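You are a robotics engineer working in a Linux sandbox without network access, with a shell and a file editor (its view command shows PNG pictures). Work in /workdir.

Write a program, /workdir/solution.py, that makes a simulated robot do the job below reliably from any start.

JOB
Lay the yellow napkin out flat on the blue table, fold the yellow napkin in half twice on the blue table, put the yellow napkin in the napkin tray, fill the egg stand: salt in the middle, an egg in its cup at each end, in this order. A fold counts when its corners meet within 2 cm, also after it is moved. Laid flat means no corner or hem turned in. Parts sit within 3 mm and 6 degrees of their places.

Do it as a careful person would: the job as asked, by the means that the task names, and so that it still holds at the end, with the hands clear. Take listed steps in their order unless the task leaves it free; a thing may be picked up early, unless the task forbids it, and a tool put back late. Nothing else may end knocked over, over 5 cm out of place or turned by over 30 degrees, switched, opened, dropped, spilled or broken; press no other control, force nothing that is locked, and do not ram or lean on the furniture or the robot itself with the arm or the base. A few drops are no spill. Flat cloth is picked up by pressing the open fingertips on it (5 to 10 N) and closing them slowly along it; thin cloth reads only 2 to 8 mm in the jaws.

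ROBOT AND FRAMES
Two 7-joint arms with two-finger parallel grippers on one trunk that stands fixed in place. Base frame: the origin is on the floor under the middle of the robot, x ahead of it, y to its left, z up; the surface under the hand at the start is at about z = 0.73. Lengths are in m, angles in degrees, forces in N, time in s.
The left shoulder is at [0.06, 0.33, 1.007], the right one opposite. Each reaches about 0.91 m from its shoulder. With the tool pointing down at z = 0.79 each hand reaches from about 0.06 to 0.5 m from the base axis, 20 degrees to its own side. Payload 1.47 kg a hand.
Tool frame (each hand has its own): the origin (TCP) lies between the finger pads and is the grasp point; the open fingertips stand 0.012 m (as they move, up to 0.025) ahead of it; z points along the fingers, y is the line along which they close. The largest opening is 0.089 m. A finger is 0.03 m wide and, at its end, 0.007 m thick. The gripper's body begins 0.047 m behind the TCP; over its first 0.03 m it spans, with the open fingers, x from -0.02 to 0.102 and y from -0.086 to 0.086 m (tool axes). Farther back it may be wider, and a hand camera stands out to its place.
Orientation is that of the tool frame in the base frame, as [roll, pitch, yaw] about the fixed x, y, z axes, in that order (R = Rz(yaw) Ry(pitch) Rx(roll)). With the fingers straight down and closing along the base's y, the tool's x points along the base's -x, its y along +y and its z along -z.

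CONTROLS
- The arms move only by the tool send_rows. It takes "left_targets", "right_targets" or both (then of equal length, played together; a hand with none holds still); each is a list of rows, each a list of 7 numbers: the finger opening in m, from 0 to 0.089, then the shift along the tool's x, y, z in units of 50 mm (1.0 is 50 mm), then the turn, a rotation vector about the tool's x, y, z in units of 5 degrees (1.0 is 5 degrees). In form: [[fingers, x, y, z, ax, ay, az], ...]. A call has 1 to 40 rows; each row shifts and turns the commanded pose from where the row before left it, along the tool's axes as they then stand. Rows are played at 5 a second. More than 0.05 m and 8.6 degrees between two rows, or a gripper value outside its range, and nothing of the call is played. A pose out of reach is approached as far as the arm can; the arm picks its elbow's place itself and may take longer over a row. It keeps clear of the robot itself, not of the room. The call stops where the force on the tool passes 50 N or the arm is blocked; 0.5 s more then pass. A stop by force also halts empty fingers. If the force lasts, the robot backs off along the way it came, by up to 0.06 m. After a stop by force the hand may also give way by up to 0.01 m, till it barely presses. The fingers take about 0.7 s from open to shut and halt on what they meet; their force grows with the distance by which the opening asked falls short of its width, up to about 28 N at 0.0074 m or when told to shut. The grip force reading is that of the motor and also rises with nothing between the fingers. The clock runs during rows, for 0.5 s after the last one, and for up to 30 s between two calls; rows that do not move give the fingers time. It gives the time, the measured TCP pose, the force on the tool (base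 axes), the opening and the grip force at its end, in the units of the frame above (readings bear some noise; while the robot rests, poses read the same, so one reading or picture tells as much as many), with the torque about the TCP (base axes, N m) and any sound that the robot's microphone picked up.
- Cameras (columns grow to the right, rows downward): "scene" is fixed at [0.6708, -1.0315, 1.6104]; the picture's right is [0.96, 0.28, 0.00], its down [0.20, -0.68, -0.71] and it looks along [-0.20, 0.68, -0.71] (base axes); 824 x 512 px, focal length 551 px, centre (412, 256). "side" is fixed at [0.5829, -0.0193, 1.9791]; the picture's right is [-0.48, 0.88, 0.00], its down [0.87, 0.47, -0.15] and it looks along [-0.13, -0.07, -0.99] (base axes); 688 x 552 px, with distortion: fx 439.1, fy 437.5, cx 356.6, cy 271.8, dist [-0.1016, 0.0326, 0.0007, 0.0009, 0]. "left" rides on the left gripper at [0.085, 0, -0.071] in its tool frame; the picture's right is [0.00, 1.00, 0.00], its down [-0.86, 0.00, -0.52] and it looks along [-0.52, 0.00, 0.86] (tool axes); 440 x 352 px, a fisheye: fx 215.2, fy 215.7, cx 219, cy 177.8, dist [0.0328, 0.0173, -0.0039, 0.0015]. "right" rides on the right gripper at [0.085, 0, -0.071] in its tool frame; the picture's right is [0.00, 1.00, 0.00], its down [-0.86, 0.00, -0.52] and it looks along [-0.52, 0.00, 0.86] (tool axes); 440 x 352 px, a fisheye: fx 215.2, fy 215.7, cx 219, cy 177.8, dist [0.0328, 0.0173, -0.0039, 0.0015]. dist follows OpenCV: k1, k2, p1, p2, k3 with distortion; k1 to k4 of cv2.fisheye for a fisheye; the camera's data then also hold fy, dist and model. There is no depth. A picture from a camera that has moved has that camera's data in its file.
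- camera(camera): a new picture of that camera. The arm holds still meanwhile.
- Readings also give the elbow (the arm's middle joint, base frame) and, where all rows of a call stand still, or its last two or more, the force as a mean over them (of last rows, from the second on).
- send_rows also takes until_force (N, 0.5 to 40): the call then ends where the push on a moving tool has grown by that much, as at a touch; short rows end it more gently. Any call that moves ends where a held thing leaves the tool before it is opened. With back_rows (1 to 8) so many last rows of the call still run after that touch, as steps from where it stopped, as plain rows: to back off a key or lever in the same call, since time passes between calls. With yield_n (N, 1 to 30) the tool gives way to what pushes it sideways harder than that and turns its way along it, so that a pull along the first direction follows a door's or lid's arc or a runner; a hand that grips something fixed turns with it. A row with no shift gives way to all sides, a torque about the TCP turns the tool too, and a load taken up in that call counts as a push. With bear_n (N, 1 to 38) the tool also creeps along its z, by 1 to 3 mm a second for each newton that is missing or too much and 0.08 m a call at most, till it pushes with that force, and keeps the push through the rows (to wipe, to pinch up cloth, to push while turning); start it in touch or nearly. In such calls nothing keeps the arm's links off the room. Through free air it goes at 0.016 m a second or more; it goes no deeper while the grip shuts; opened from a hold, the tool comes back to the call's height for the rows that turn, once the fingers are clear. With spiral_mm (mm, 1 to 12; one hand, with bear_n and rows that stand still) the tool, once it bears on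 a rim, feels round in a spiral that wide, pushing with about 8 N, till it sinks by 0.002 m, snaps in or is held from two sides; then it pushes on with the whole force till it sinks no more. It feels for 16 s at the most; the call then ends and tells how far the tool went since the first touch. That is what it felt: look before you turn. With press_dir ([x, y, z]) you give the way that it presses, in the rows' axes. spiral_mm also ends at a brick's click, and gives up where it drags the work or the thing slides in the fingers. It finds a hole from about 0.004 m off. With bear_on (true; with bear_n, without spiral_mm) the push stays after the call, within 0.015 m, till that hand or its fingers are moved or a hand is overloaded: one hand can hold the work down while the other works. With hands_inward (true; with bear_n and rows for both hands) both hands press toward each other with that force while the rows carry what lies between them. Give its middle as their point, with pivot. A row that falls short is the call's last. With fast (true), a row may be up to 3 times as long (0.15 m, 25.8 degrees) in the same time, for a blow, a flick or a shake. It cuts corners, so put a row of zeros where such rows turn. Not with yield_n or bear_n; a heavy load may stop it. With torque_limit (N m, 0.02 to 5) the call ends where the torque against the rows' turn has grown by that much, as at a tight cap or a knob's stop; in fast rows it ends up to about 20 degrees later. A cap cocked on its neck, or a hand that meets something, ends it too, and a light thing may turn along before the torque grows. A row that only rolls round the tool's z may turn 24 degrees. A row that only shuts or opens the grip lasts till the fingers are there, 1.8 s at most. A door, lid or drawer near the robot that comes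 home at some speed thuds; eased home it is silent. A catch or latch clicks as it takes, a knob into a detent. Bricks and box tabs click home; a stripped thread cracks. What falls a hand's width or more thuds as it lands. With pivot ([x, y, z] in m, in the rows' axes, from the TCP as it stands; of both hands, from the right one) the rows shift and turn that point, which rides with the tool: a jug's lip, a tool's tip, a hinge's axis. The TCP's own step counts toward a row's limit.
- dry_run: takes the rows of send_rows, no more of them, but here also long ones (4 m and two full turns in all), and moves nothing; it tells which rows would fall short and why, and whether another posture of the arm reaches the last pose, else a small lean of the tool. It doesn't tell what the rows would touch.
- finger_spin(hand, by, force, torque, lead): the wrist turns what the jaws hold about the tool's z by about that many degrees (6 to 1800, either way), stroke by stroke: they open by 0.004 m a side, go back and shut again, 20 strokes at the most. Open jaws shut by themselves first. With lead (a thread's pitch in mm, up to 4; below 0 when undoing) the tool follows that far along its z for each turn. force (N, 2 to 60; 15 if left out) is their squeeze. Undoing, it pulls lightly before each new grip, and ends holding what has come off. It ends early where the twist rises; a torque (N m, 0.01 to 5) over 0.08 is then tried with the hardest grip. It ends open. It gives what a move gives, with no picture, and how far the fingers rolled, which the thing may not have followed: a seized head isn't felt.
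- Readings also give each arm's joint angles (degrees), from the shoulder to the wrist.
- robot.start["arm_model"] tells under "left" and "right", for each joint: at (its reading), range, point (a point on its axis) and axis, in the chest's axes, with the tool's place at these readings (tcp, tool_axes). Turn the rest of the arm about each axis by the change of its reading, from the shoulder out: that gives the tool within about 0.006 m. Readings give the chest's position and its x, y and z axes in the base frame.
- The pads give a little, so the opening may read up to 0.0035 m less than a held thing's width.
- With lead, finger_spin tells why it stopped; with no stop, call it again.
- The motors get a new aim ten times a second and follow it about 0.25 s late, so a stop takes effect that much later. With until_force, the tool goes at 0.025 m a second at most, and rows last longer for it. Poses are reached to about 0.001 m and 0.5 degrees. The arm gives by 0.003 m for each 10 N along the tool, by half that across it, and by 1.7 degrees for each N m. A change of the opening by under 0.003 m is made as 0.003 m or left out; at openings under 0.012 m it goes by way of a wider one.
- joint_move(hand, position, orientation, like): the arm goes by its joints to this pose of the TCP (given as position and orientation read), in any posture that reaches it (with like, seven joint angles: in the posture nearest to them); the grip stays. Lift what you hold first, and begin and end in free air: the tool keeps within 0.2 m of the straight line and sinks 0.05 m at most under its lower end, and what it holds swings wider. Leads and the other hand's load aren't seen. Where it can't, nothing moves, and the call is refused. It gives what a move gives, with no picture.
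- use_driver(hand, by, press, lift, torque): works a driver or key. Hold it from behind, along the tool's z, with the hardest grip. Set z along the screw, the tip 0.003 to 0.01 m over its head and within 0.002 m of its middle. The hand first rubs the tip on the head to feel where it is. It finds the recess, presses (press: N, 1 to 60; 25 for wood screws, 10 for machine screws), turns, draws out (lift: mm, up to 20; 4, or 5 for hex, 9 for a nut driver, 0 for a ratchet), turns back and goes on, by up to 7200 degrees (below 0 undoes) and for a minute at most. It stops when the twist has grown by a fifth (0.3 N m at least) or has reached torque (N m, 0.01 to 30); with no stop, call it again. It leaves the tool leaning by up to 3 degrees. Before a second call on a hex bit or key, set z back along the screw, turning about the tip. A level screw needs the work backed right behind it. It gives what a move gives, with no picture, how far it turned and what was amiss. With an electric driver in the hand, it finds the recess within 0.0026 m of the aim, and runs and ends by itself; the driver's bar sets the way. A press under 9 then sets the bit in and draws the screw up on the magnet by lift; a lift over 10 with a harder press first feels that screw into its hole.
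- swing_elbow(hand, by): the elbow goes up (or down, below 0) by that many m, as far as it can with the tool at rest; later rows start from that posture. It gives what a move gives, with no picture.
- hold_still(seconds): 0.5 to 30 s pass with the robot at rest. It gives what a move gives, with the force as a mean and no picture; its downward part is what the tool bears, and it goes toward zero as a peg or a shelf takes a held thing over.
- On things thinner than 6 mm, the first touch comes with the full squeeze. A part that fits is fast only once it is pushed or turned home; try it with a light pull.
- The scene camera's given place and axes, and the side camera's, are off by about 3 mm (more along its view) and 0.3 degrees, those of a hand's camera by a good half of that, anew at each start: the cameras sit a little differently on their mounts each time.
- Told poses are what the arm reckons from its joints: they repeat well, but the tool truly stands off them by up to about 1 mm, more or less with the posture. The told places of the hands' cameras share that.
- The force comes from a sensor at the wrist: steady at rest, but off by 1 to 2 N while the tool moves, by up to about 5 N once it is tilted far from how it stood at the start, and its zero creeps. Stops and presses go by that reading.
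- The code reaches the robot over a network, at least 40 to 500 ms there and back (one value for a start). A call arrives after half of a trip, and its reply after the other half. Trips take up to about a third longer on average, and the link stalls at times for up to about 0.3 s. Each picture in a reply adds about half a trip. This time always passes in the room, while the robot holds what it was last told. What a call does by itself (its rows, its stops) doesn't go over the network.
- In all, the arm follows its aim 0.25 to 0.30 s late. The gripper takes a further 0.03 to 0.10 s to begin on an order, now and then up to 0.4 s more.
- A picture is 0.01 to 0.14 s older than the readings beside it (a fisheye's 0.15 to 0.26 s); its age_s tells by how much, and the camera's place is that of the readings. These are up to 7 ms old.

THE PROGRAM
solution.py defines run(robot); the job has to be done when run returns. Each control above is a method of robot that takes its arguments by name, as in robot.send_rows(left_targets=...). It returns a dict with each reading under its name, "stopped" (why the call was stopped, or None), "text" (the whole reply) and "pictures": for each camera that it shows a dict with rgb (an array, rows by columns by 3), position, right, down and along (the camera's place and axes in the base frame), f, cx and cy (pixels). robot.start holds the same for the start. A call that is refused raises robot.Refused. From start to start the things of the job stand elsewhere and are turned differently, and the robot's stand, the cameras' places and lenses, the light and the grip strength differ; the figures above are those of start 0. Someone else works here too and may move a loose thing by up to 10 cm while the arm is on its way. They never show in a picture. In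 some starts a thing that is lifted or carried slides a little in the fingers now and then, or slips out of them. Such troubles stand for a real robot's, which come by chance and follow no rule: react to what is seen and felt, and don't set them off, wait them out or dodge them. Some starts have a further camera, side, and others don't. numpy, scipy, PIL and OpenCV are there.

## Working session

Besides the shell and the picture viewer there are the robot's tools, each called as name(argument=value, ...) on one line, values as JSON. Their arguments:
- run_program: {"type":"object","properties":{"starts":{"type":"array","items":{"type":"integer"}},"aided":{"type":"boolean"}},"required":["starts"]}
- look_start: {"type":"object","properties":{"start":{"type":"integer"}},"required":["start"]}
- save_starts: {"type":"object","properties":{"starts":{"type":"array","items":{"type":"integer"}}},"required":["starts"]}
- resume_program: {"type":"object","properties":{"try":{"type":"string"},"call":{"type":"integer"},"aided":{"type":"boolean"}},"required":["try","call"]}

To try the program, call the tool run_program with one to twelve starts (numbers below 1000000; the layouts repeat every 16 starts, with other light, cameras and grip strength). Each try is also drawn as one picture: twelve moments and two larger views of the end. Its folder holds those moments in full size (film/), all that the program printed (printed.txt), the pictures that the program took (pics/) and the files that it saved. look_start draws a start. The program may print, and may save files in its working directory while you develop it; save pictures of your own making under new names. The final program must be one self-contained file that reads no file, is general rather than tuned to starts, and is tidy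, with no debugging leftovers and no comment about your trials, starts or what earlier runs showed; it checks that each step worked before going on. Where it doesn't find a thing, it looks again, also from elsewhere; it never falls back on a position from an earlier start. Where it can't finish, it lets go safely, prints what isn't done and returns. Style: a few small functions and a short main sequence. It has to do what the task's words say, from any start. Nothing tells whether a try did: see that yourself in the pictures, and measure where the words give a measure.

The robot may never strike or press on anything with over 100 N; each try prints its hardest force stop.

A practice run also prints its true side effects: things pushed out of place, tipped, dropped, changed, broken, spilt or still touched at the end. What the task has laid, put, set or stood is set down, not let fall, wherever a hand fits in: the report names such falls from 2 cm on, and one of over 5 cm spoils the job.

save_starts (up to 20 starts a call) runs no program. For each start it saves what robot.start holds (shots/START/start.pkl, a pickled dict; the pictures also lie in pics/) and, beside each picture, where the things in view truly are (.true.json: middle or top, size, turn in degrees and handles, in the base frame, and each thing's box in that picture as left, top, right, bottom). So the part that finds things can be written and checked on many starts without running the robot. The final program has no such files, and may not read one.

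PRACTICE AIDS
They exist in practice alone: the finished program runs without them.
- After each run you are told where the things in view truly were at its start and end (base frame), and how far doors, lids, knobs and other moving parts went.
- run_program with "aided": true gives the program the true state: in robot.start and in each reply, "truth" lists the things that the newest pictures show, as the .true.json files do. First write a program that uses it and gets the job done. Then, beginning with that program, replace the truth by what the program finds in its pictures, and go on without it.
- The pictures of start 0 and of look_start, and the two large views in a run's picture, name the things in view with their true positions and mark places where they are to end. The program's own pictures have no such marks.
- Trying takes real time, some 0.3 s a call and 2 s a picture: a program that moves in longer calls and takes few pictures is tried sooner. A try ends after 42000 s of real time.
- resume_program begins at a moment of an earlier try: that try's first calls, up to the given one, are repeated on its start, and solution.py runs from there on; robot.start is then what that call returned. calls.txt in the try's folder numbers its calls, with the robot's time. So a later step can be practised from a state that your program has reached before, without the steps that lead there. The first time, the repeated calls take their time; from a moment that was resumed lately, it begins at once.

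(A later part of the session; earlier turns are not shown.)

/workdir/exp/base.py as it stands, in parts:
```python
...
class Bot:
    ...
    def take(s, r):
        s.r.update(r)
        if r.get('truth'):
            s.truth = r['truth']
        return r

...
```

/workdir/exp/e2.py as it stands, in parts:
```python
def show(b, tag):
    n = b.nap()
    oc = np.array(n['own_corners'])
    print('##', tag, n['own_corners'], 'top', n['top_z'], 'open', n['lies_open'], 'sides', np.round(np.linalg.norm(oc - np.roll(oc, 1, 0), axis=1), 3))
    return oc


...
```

View /workdir/v/m.jpg

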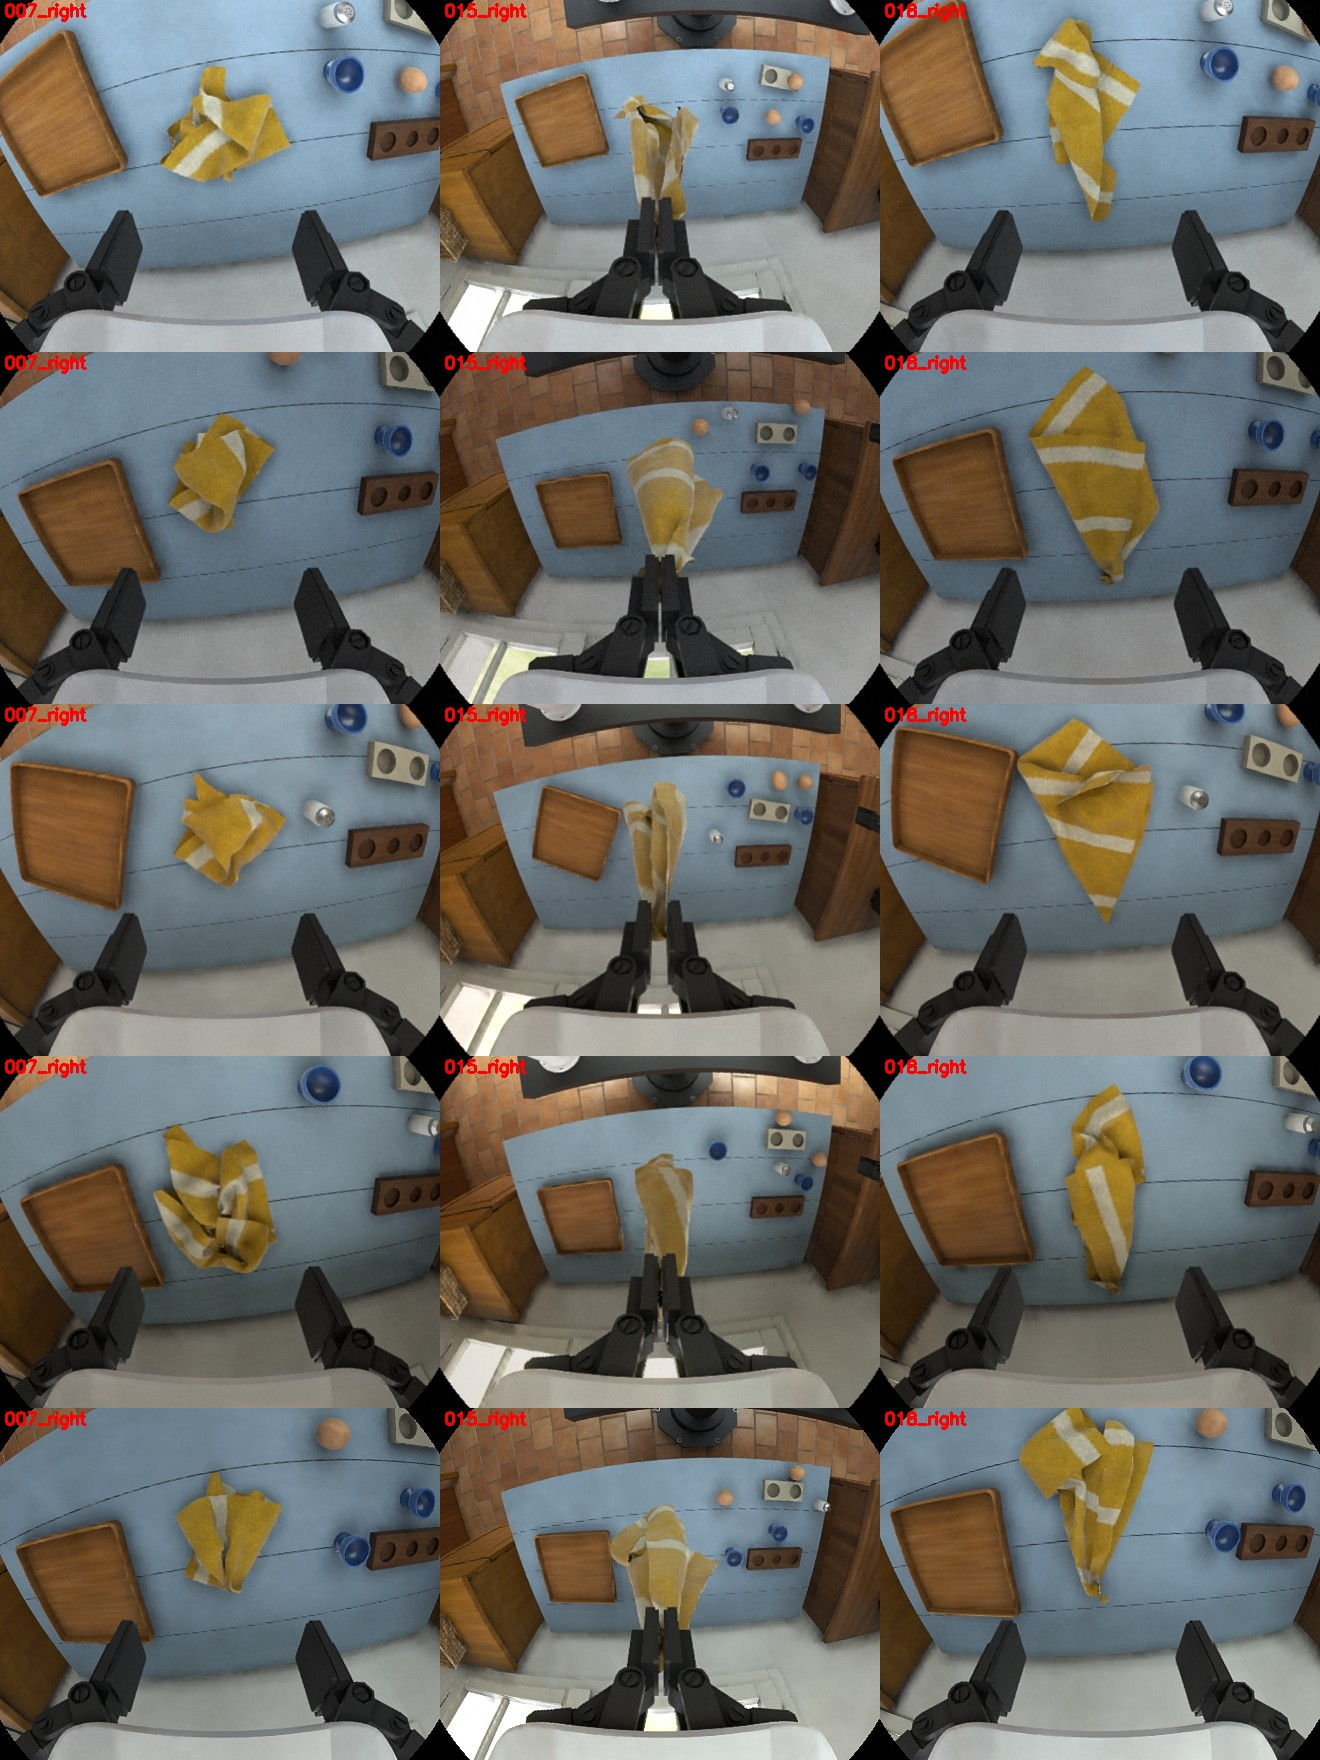

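```bash
cd /workdir
mkdir -p dev; cat > dev/util.py <<'E'
import json,cv2,numpy as np,glob,pickle
def load(f):
    d=json.load(open(f[:-4]+'.json'))
    d={k:(np.array(v) if isinstance(v,list) else v) for k,v in d.items()}
    d['rgb']=cv2.imread(f)[:,:,::-1].copy()
    return d
def truth(i):
    out={}
    for f in glob.glob(f'/workdir/shots/{i}/pics/*.true.json'):
        for o in json.load(open(f))['things']:
            out[(o['name'],tuple(o.get('centre',o.get('top'))))]=o
    return list(out.values())
def sheet(ims,cols,path):
    h=max(i.shape[0] for i in ims); w=max(i.shape[1] for i in ims)
    ims=[cv2.copyMakeBorder(i,0,h-i.shape[0]+2,0,w-i.shape[1]+2,0) for i in ims]
    while len(ims)%cols: ims.append(np.zeros_like(ims[0]))
    cv2.imwrite(path,np.vstack([np.hstack(ims[j:j+cols]) for j in range(0,len(ims),cols)])[:,:,::-1])
def project(pic,pts):
    v=np.asarray(pts,float)-pic['position']
    x,y,z=v@pic['right'],v@pic['down'],v@pic['along']
    r=np.maximum(np.hypot(x,y),1e-9)
    k=pic.get('dist',[0]*5)
    if pic.get('model')=='fisheye':
        t=np.arctan2(r,z); s=t*np.polyval([k[3],k[2],k[1],k[0],1],t*t)/r
    else:
        z=np.maximum(z,1e-6); s=np.polyval([k[1],k[0],1],(r/z)**2)/z
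    return np.stack([pic['cx']+pic['f']*s*x,pic['cy']+pic.get('fy',pic['f'])*s*y],-1)
def overhead(pic,x0,x1,y0,y1,z=.73,res=.001):
    X,Y=np.meshgrid(np.arange(x1,x0,-res),np.arange(y1,y0,-res),indexing='ij')
    uv=project(pic,np.stack([X,Y,np.full_like(X,z)],-1)).astype(np.float32)
    return cv2.remap(pic['rgb'],uv[...,0]-.5,uv[...,1]-.5,cv2.INTER_CUBIC)
E
cd dev; python3 - <<'E'
from util import *
for i in range(16):
    T=truth(i)
    tb=[o for o in T if o['name']=='blue table']
    print(i,[ (o['centre'],o['tilt'],o['yaw']) for o in T if o['name']=='boiled egg' and o['tilt']>5])
# colour statistics
for i in range(16):
    T=truth(i); row=[]
    for c in ('left','right'):
        p=load(f'../shots/{i}/pics/000_{c}.png')
        im=cv2.blur(p['rgb'].astype(np.float32),(3,3))+4
        def at(q):
            u,v=project(p,q).astype(int)
            if not(0<=u<440 and 0<=v<352): return '   --   '
            r,g,b=im[v,u]; return f'{np.log(r/g):5.2f},{np.log(g/b):5.2f},{g:3.0f}'
        st=[o for o in T if o['name']=='egg stand'][0]['centre']
        if c=='left':
            row.append('tab '+at([st[0]-.1,st[1]-.28,.73]))
            for n,off in(('egg cup',0),('boiled egg',0),('salt shaker',0),('pulp egg holder',0),('egg stand',.032)):
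                o=[o for o in T if o['name']==n][0]; row.append(n[-5:]+' '+at(np.array(o['centre'])+[0,off,0.005]))
        else:
            for n in('yellow napkin','tray'):
                o=[o for o in T if o['name']==n][0]; row.append(n[-5:]+' '+at(o.get('centre',o.get('top'))))
    print(i,' | '.join(row))
ims=[]
for i in (0,1,5,8,10,12):
    T=truth(i); st=[o for o in T if o['name']=='egg stand'][0]['centre']; xt,yt=st[0]-.014,st[1]-.335
    ims.append(overhead(load(f'../shots/{i}/pics/000_left.png'),xt-.36,xt+.15,yt-.2,yt+.6,res=.0015))
sheet(ims,3,'../v/m.jpg')
E
```

```text
0 []
1 [([0.379, 0.292, 0.75], 92, -137.0)]
2 []
3 []
4 []
5 [([0.328, 0.242, 0.75], 92, -71.0)]
6 []
7 []
8 []
9 []
10 []
11 []
12 []
13 []
14 []
15 []
0 tab  0.22, 1.02,159 | g cup -0.20,-0.33, 64 | d egg  0.26, 0.29,183 | haker  0.03, 0.05,154 | older  0.04, 0.13,190 | stand  0.36, 0.35, 66 | apkin  0.19, 1.06,150 | tray  0.35, 0.57,108
1 tab -0.10,-0.08,171 | g cup -0.32,-0.41, 49 | d egg  0.24, 0.26,179 | haker -0.04,-0.00,137 | older  0.07, 0.17,151 | stand  0.37, 0.34, 58 | apkin  0.26, 0.88,142 | tray  0.44, 0.64,104
2 tab  0.17, 0.61,123 | g cup -0.30,-0.39, 37 | d egg  0.24, 0.29,119 | haker -0.06,-0.01,109 | older  0.00, 0.11,133 | stand  0.31, 0.31, 49 | apkin  0.20, 0.81,125 | tray  0.39, 0.54, 79
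3 tab  0.33, 0.69,142 | g cup -0.07,-0.28, 49 | d egg  0.39, 0.38,154 | haker  0.09, 0.07,179 | older  0.18, 0.22,159 | stand  0.53, 0.48, 55 | apkin  0.20, 0.91,137 | tray  0.36, 0.53, 90Traceback (most recent call last):
  File "<stdin>", line 16, in <module>
IndexError: list index out of range
```

View /workdir/v/m.jpg

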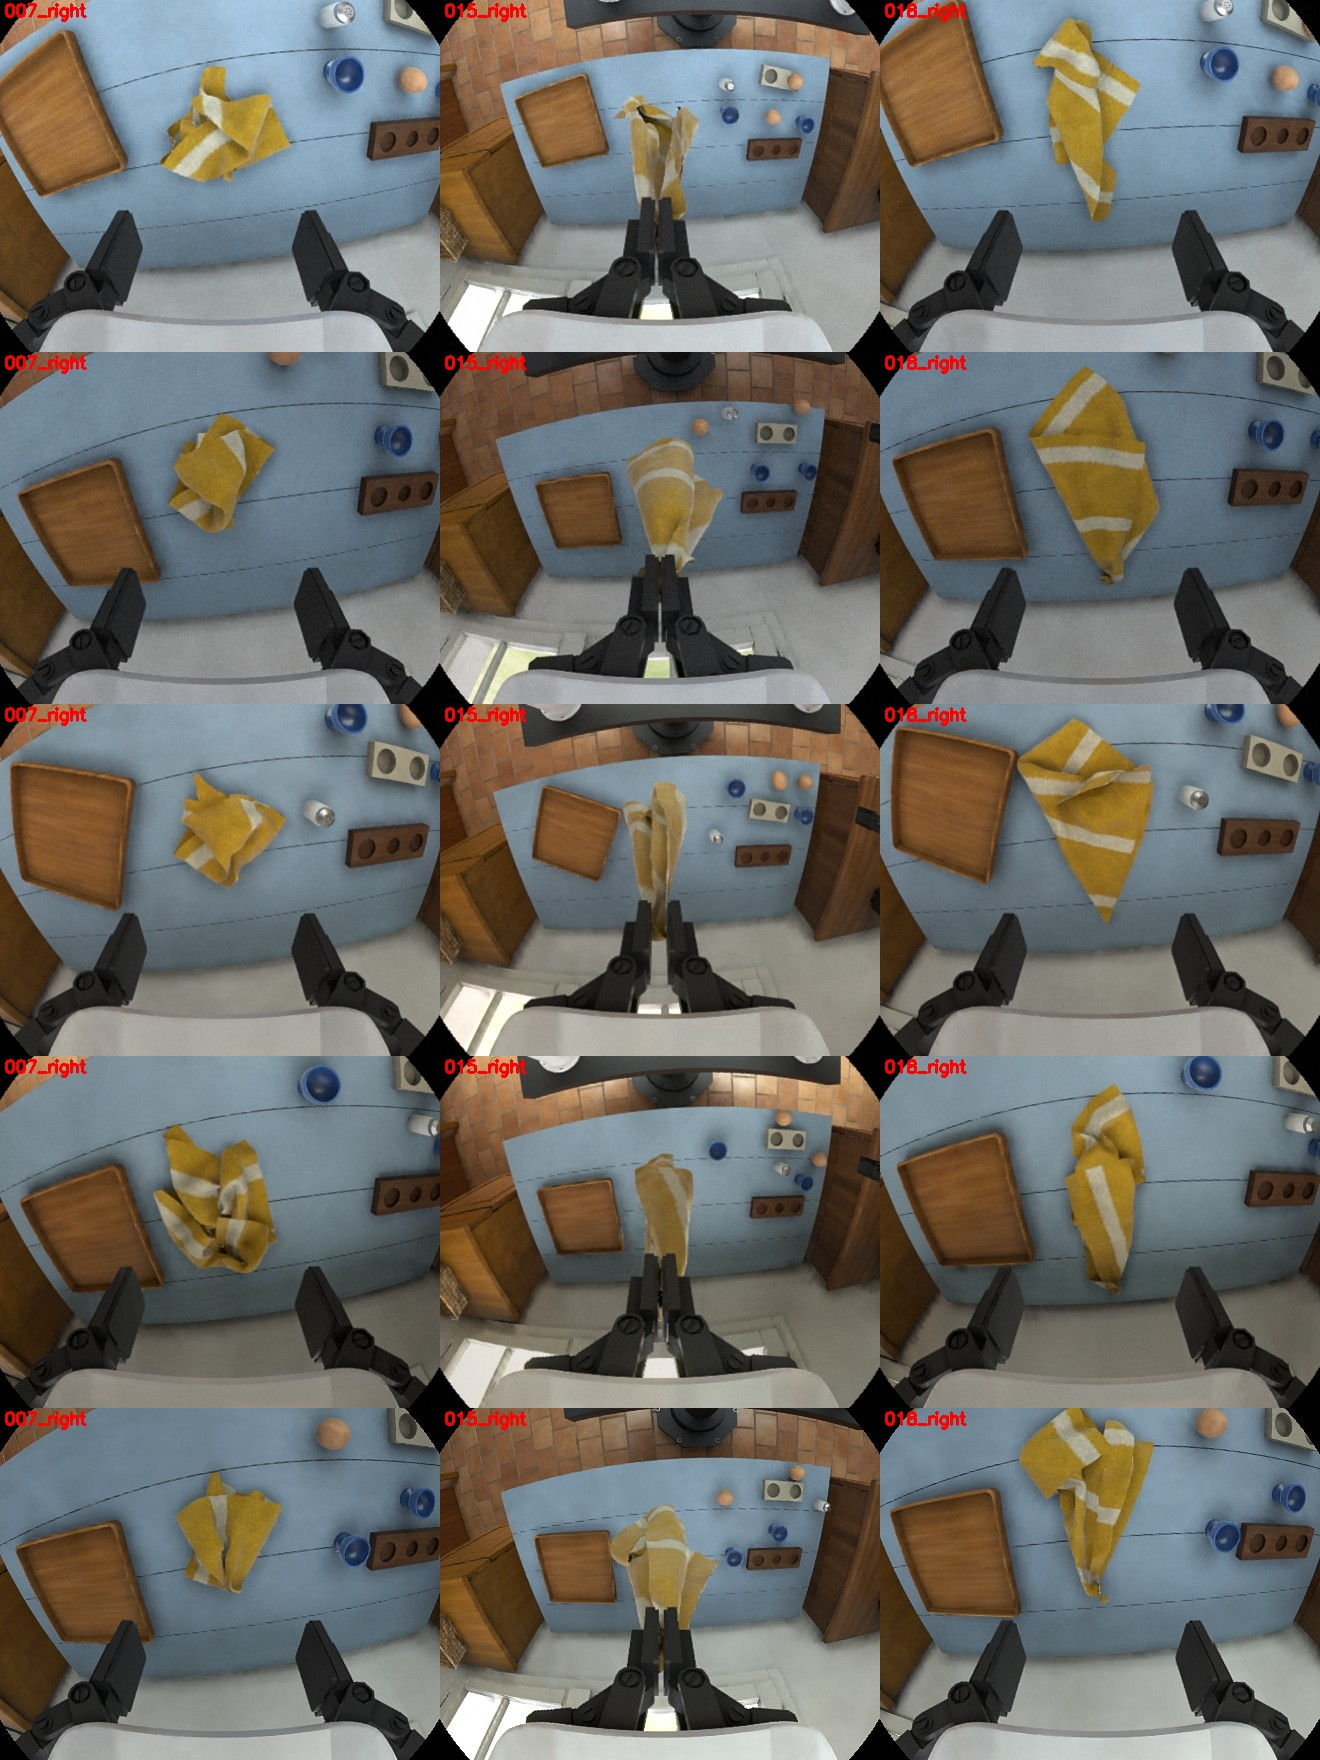

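```bash
cd /workdir/dev; cat >> util.py <<'E'
def centre(i):
    T=truth(i)
    for o in T:
        if o['name']=='blue table': return o['top'][0],o['top'][1]
    o=[o for o in T if o['name']=='egg stand'][0]['centre']; return o[0]-.014,o[1]-.335
E
python3 - <<'E'
from util import *
for i in range(16):
    T=truth(i); row=[]; xt,yt=centre(i)
    for c in ('left','right'):
        p=load(f'../shots/{i}/pics/000_{c}.png')
        im=cv2.blur(p['rgb'].astype(np.float32),(3,3))+4
        def at(q):
            u,v=project(p,q).astype(int)
            if not(0<=u<440 and 0<=v<352): return '   --   '
            r,g,b=im[v,u]; return f'{np.log(r/g):.2f},{np.log(g/b):.2f},{g:.0f}'
        if c=='left':
            row.append('tab '+at([xt+.09,yt+.33,.73]))
            for n,off in(('egg cup',0),('boiled egg',0),('salt shaker',0),('pulp egg holder',0),('egg stand',.032)):
                o=[o for o in T if o['name']==n]
                if o: row.append(n[-3:]+' '+at(np.array(o[0]['centre'])+[0,off,0.005]))
        else:
            row.append('tab '+at([xt+.12,yt,.73]))
            for n in('yellow napkin','tray'):
                o=[o for o in T if o['name']==n][0]; row.append(n[-3:]+' '+at(o.get('centre',o.get('top'))))
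    print(i,'|'.join(row))
ims=[]
for i in (0,1,5,8,10,12):
    xt,yt=centre(i)
    ims.append(overhead(load(f'../shots/{i}/pics/000_left.png'),xt-.36,xt+.15,yt-.2,yt+.6,res=.0015))
sheet(ims,3,'../v/m2.jpg')
E
```

```text
0 tab -0.16,-0.09,144|cup -0.20,-0.33,64|egg 0.26,0.29,183|ker 0.03,0.05,154|der 0.04,0.13,190|and 0.36,0.35,66|tab -0.21,-0.12,136|kin 0.19,1.06,150|ray 0.35,0.57,108
1 tab -0.12,-0.06,108|cup -0.32,-0.41,49|egg 0.24,0.26,179|ker -0.04,-0.00,137|der 0.07,0.17,151|and 0.37,0.34,58|tab -0.08,-0.04,122|kin 0.26,0.88,142|ray 0.44,0.64,104
2 tab -0.20,-0.12,102|cup -0.30,-0.39,37|egg 0.24,0.29,119|ker -0.06,-0.01,109|der 0.00,0.11,133|and 0.31,0.31,49|tab -0.18,-0.12,110|kin 0.20,0.81,125|ray 0.39,0.54,79
3 tab 0.01,-0.02,120|cup -0.07,-0.28,49|egg 0.39,0.38,154|ker 0.09,0.07,179|der 0.18,0.22,159|and 0.53,0.48,55|tab -0.17,-0.09,128|kin 0.20,0.91,137|ray 0.36,0.53,90
4 tab -0.14,-0.10,97|cup -0.24,-0.41,31|egg 0.26,0.30,129|ker -0.03,-0.01,124|der 0.06,0.14,134|tab -0.13,-0.07,119|kin 0.06,0.17,154|ray 0.03,0.03,44
5 tab -0.12,-0.06,100|cup -0.25,-0.40,34|egg 0.29,0.35,116|ker 0.00,0.03,157|der 0.07,0.19,129|and 0.37,0.40,46|tab -0.14,-0.06,115|kin 0.25,1.00,133|ray 0.41,0.66,86
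6 tab -0.19,-0.12,142|cup -0.27,-0.42,56|egg 0.24,0.25,170|ker -0.02,-0.01,188|der 0.01,0.09,178|and 0.34,0.30,64|tab -0.19,-0.13,126|kin 0.19,0.86,143|ray 0.36,0.53,94
7 tab -0.16,-0.13,111|cup -0.26,-0.38,54|egg 0.23,0.26,167|ker -0.04,-0.03,162|der 0.02,0.10,165|and 0.32,0.26,58|tab -0.19,-0.14,123|kin 0.19,1.10,139|ray 0.34,0.49,80
8 tab -0.17,-0.07,134|cup -0.15,-0.25,62|egg 0.24,0.33,167|ker 0.01,0.07,169|der 0.02,0.14,185|and 0.27,0.26,74|tab -0.15,-0.04,118|kin 0.22,0.83,161|ray 0.37,0.53,90
9 tab -0.16,-0.09,93|cup -0.15,-0.25,41|egg 0.28,0.31,111|ker -0.11,-0.05,90|der 0.03,0.14,117|and 0.36,0.29,44|tab -0.19,-0.11,126|kin 0.18,0.64,135|ray 0.33,0.48,91
10 tab -0.18,-0.10,81|cup -0.32,-0.37,33|egg 0.24,0.30,109|ker -0.01,0.05,105|der 0.01,0.13,130|and 0.31,0.29,42|tab -0.17,-0.07,101|kin 0.24,1.17,105|ray 0.36,0.60,88
11 tab -0.13,-0.09,110|cup -0.30,-0.38,40|egg 0.27,0.31,141|ker -0.03,0.04,125|der 0.07,0.15,140|and 0.43,0.42,46|tab -0.10,-0.08,124|kin 0.26,0.78,130|ray 0.45,0.62,90
12 tab -0.20,-0.16,104|cup -0.36,-0.47,43|egg 0.23,0.23,127|ker -0.06,-0.07,155|der 0.00,0.07,137|tab -0.18,-0.12,108|kin 0.20,0.67,112|ray 0.34,0.49,76
13 tab -0.16,-0.11,101|cup -0.27,-0.42,48|egg 0.25,0.27,145|ker 0.01,-0.01,136|der 0.02,0.11,156|and 0.35,0.30,50|tab -0.16,-0.07,103|kin 0.04,0.19,158|ray 0.19,0.21,41
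14 tab -0.24,-0.14,108|cup -0.34,-0.41,43|egg 0.18,0.24,135|ker -0.08,-0.04,177|der -0.03,0.09,116|and 0.27,0.30,50|tab -0.19,-0.13,107|kin 0.25,1.15,82|ray 0.39,0.51,73
15 tab -0.15,-0.09,90|cup -0.18,-0.33,43|egg 0.27,0.31,117|ker -0.05,-0.02,149|der 0.06,0.15,116|and 0.39,0.38,42|tab -0.10,-0.06,113|kin 0.11,0.21,105|ray 0.42,0.58,81
```

View /workdir/v/m2.jpg

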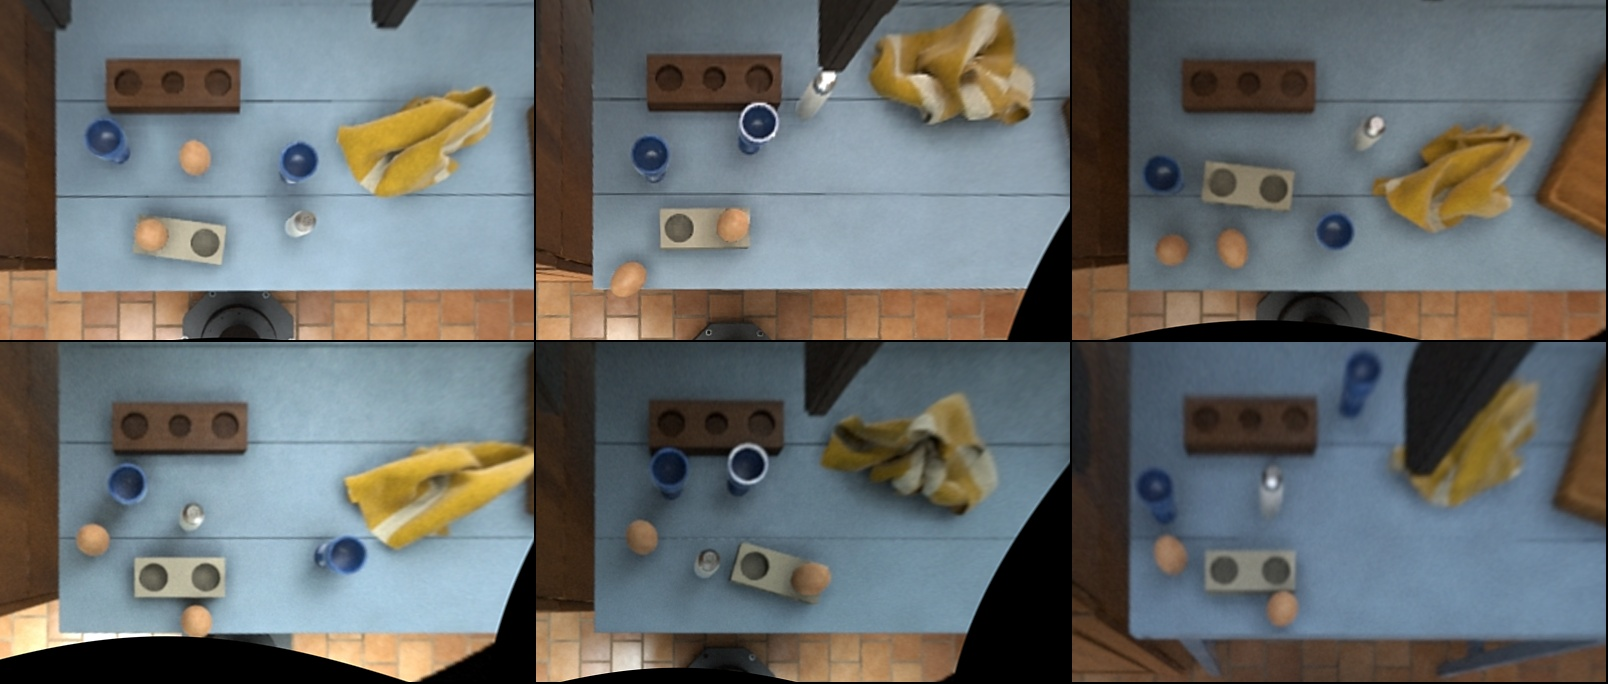

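```bash
mkdir -p /workdir/src; cd /workdir/src; cat > a_head.py <<'E'
"""Lays out, folds and stows the napkin, then fills the egg stand."""
import itertools

import cv2
import numpy as np
from scipy import ndimage, optimize
from scipy.spatial.transform import Rotation

HANDS = ('left', 'right')
SIDE = {'left': 1, 'right': -1}
TABLE = 0.73
OPEN = 0.089
TIPS = 0.026            # from the TCP to the tips of nearly shut fingers
CLOTH = 0.33            # the napkin's side
UP = np.array([0.0, 0.0, 1.0])


class Failed(Exception):
    """A step that cannot be finished."""


def unit(v):
    return np.asarray(v, float) / max(np.linalg.norm(v), 1e-9)


def heading(degrees):
    return np.array([np.cos(np.radians(degrees)), np.sin(np.radians(degrees))])


def bearing(v):
    return np.degrees(np.arctan2(v[1], v[0]))


def at(xy, z):
    return np.array([xy[0], xy[1], z])


def turn(axis, degrees):
    return Rotation.from_rotvec(unit(axis) * np.radians(degrees)).as_matrix()

E
cat > b_arms.py <<'E'

# ---------------------------------------------------------------- arms

def down(yaw):
    """Fingers down; at yaw 0 they close along y and the camera is on the robot's side."""
    return turn(UP, yaw) @ np.diag([-1.0, 1.0, -1.0])


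def wrist_yaw(hand, yaw):
    """The yaw with the same closing line that this wrist can take."""
    return SIDE[hand] * ((SIDE[hand] * yaw + 5) % 180 - 5)


def from_shoulder(hand, p):
    return np.asarray(p) - [0.06, 0.33 * SIDE[hand], 1.007]


def in_reach(hand, p, axes):
    v = from_shoulder(hand, p) - 0.247 * axes[:, 2]
    along = v @ axes[:, 2]
    return np.hypot(along, np.linalg.norm(v - along * axes[:, 2]) - 0.076) < 0.635


def reaching(hand, p, yaw):
    """Fingers down, leaning outward no more than the reach demands."""
    v = from_shoulder(hand, p)
    for lean in range(0, 80, 2):
        axes = turn([v[1], -v[0], 0], lean) @ down(yaw)
        if in_reach(hand, p, axes):
            break
    return axes


def split(axes):
    """A tool orientation as a lean (rotation vector) and a yaw."""
    axis = np.cross(-UP, axes[:, 2])
    lean = unit(axis) * np.arctan2(np.linalg.norm(axis), -axes[2, 2])
    return lean, bearing(-(Rotation.from_rotvec(-lean).as_matrix() @ axes)[:, 0])


class Arms:
    """Moves the hands along straight lines in the base frame and keeps the last readings."""

    def __init__(self, robot):
        self.robot = robot
        self.state = dict(robot.start)
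        self.grip = {h: min(OPEN, self.state[h + '_width']) for h in HANDS}

    def position(self, hand):
        return np.array(self.state[hand + '_position'], float)

    def axes(self, hand):
        return Rotation.from_euler('xyz', self.state[hand + '_orientation'], degrees=True).as_matrix()

    def width(self, hand):
        return self.state[hand + '_width']

    def picture(self, camera):
        self.state.update(self.robot.camera(camera=camera))
        return self.state['pictures'][camera]

    def pack(self, hand, p, axes, grip):
        lean, yaw = split(axes)
        yaw = SIDE[hand] * ((SIDE[hand] * yaw + 60) % 360 - 60)
        return np.r_[p, lean, np.radians(yaw), grip]

    def rows(self, legs, step):
        now = {h: (self.position(h), self.axes(h), self.grip[h]) for h in HANDS if any(h in leg for leg in legs)}
        rows = {h: [] for h in now}
        for leg in legs:
            goal = {h: tuple(old if new is None else new for old, new in
                             itertools.zip_longest(now[h], leg.get(h, ()))) for h in now}
            ends = {h: (self.pack(h, *now[h]), self.pack(h, *goal[h])) for h in now}
            count = max([leg.get('rows', 1)] + [int(np.ceil(max(
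                np.linalg.norm((b - a)[:3]) / leg.get('step', step),
                np.degrees(np.linalg.norm((b - a)[3:6]) + abs(b - a)[6]) / 8.3))) for a, b in ends.values()])
            for h, (a, b) in ends.items():
                for v in np.linspace(a, b, count + 1)[1:]:
                    p, axes = v[:3], Rotation.from_rotvec(v[3:6]).as_matrix() @ down(np.degrees(v[6]))
                    last_p, last_axes, _ = now[h]
                    twist = Rotation.from_matrix(last_axes.T @ axes).as_rotvec(degrees=True)
                    rows[h].append(np.r_[np.clip(v[7], 0, OPEN), last_axes.T @ (p - last_p) / 0.05, twist / 5].tolist())
                    now[h] = (p, axes, v[7])
        return rows

    def move(self, *legs, step=0.048, **options):
        """Each leg maps hands to (position, axes, opening); None keeps a value. Returns why it stopped."""
        rows = self.rows(legs, step)
        for i in range(0, len(next(iter(rows.values()))), 40):
            part = {h: r[i:i + 40] for h, r in rows.items()}
            self.state.update(self.robot.send_rows(**{h + '_targets': r for h, r in part.items()}, **options))
            for h in part:
                self.grip[h] = part[h][-1][0] if not self.state['stopped'] else self.grip[h]
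            if self.state['stopped']:
                break
        return self.state['stopped']

E
cat > c_vision.py <<'E'

# ---------------------------------------------------------------- pictures

def project(pic, points):
    """Pixel (column, row) of base-frame points in a hand camera's fisheye picture."""
    v = np.asarray(points, float) - pic['position']
    x, y, z = v @ pic['right'], v @ pic['down'], v @ pic['along']
    r = np.maximum(np.hypot(x, y), 1e-9)
    angle = np.arctan2(r, z)
    scale = angle * np.polyval([*pic['dist'][::-1], 1], angle ** 2) / r
    return np.stack([pic['cx'] + pic['f'] * scale * x, pic['cy'] + pic['fy'] * scale * y], -1) - 0.5


def tints(pic):
    """Per pixel, against the table's blue: redness, yellowness and brightness (log ratios)."""
    if 'tints' not in pic:
        r, g, b = np.log(cv2.GaussianBlur(pic['rgb'].astype(np.float32), (0, 0), 0.6) + 4).transpose(2, 0, 1)
        t = np.dstack([r - g, g - b, g])
        upper = t[:210, 60:380].reshape(-1, 3)
        upper = upper[upper[:, 2] > np.log(55)]
        warmth = upper[:, 0] + upper[:, 1]
        blue = upper[warmth < np.percentile(warmth, 10) + 0.15]
        pic['tints'] = t - np.median(blue, 0)
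    return pic['tints']


class Overhead:
    """A picture laid onto a level plane: rows run along x, columns along y."""

    def __init__(self, pic, centre, half, z=TABLE, cell=0.001):
        self.cell, self.origin = cell, np.asarray(centre[:2]) - half
        count = np.round(2 * np.broadcast_to(half, 2) / cell).astype(int)
        self.xy = self.origin + cell * np.moveaxis(np.indices(count), 0, -1)
        self.uv = project(pic, np.dstack([self.xy, np.full(count, z)])).astype(np.float32)
        self.red, self.yellow, self.light = cv2.remap(tints(pic), self.uv, None, cv2.INTER_LINEAR,
                                                      borderValue=(0, 0, -9)).transpose(2, 0, 1)


def disc(radius):
    return cv2.getStructuringElement(cv2.MORPH_ELLIPSE, (2 * radius + 1,) * 2)


def morph(mask, operation, radius):
    return cv2.morphologyEx(mask.astype(np.uint8), operation, disc(radius)) > 0


def napkin_mask(view):
    yellow = morph((view.yellow > 0.42) & (view.yellow > 1.6 * view.red) & (view.light > -1.2), cv2.MORPH_OPEN, 2)
    wood = morph((view.red > 0.33) & (view.yellow < 1.35 * view.red), cv2.MORPH_OPEN, 4)
    pale = (view.red + view.yellow > 0.25) & (view.light > -0.7) & ~morph(wood, cv2.MORPH_DILATE, 3)
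    rim = view.red + view.yellow > 0.45 * cv2.dilate(view.red + view.yellow, disc(3))
    mask = morph(yellow | (pale & rim & morph(yellow, cv2.MORPH_DILATE, 16)), cv2.MORPH_CLOSE, 2)
    labels, count = ndimage.label(morph(mask, cv2.MORPH_OPEN, 1))
    if count == 0:
        return mask
    return ndimage.binary_fill_holes(labels == 1 + np.argmax(ndimage.sum(yellow, labels, range(1, count + 1))))


def trace(view, mask):
    """The mask's outline in the base frame, counterclockwise, a point every millimetre."""
    ring = max(cv2.findContours(mask.astype(np.uint8), cv2.RETR_EXTERNAL, cv2.CHAIN_APPROX_NONE)[0], key=len)
    ring = ndimage.gaussian_filter1d(view.origin + view.cell * ring[:, 0, ::-1], 1.2, axis=0, mode='wrap')
    ring = ring if cv2.contourArea(ring.astype(np.float32), True) > 0 else ring[::-1]
    way = np.r_[0, np.cumsum(np.linalg.norm(np.diff(ring, axis=0), axis=1))]
    return np.stack([np.interp(np.arange(0, way[-1], 0.001), way, ring[:, k]) for k in (0, 1)], 1)


def cross(a, b):
    return a[..., 0] * b[..., 1] - a[..., 1] * b[..., 0]


def flank(points):
    """Direction and length of the straight run with which these outline points begin."""
    for count in range(16, len(points), 4):
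        chord = unit(points[count] - points[4])
        if np.abs(cross(points[4:count] - points[4], chord)).max() > 0.0015 + 0.00003 * count:
            break
    return unit(points[min(count - 4, 40)] - points[3]), 0.001 * (count - 4)


def corners_of(ring):
    """The outline's outward corners, each with its angle and its two straight flanks."""
    back, ahead = np.roll(ring, 12, 0) - ring, np.roll(ring, -12, 0) - ring
    angle = np.degrees(np.arctan2(cross(ahead, back), (ahead * back).sum(1))) % 360
    found = []
    for i in np.flatnonzero((angle == ndimage.minimum_filter1d(angle, 25, mode='wrap')) & (angle < 145)):
        (a, run_a), (b, run_b) = (flank(np.roll(ring, -i - (way < 0), 0)[::way][:400]) for way in (1, -1))
        found.append(dict(tip=ring[i], index=i, inward=unit(a + b), angle=np.degrees(np.arccos(a @ b)),
                          sharp=angle[i], runs=(run_a, run_b), flanks=(a, b)))
    return found

E
cd ../dev; cat > t_nap.py <<'E'
import sys,glob
from util import load,sheet,truth,centre,overhead
import numpy as np,cv2
exec(''.join(open(f'/workdir/src/{n}.py').read() for n in ('a_head','b_arms','c_vision')))
def draw(pic,c,own=None,half=.26,scale=.8):
    v=Overhead(pic,c,half); m=napkin_mask(v); ring=trace(v,m)
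    im=np.ascontiguousarray(cv2.remap(pic['rgb'],v.uv,None,cv2.INTER_CUBIC)[::-1,::-1])
    n=im.shape[0]
    px=lambda p:tuple(int(round(x)) for x in (n-1-(np.asarray(p[:2])-v.origin)[::-1]/v.cell))
    for p in ring[::3]: im[px(p)[::-1]]=(255,0,0)
    for k in corners_of(ring):
        cv2.circle(im,px(k['tip']),4,(255,0,255),1)
        cv2.putText(im,f"{k['angle']:.0f}/{k['sharp']:.0f}:{k['runs'][0]*100:.0f},{k['runs'][1]*100:.0f}",px(k['tip']-k['inward']*.015+[0,.03]),0,.42,(255,255,255),1)
    for p in own if own is not None else []: cv2.drawMarker(im,px(p),(0,255,0),0,7,1)
    cv2.putText(im,f'{m.sum()*1e-6/.33**2:.2f}',(5,20),0,.6,(255,255,0),2)
    return cv2.resize(im,None,fx=scale,fy=scale,interpolation=cv2.INTER_AREA)
if __name__=='__main__':
    ims=[]
    for i in (0,2,3,6,9,11,14,15):
        o=[o for o in truth(i) if o['name']=='yellow napkin'][0]
        ims.append(draw(load(f'../shots/{i}/pics/000_right.png'),o['centre'],o['own_corners'],.17,1.2))
    for i in (0,2,5,8):
        o=[o for o in truth(i) if o['name']=='yellow napkin'][0]
        ims.append(draw(load(f'../runs/003_start{i}/pics/018_right.png'),[centre(i)[0]+.0,o['centre'][1]],None,.25,.816))
    sheet(ims,4,'../v/m.jpg')
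E
python3 t_nap.py
```

```text
(no output)
```

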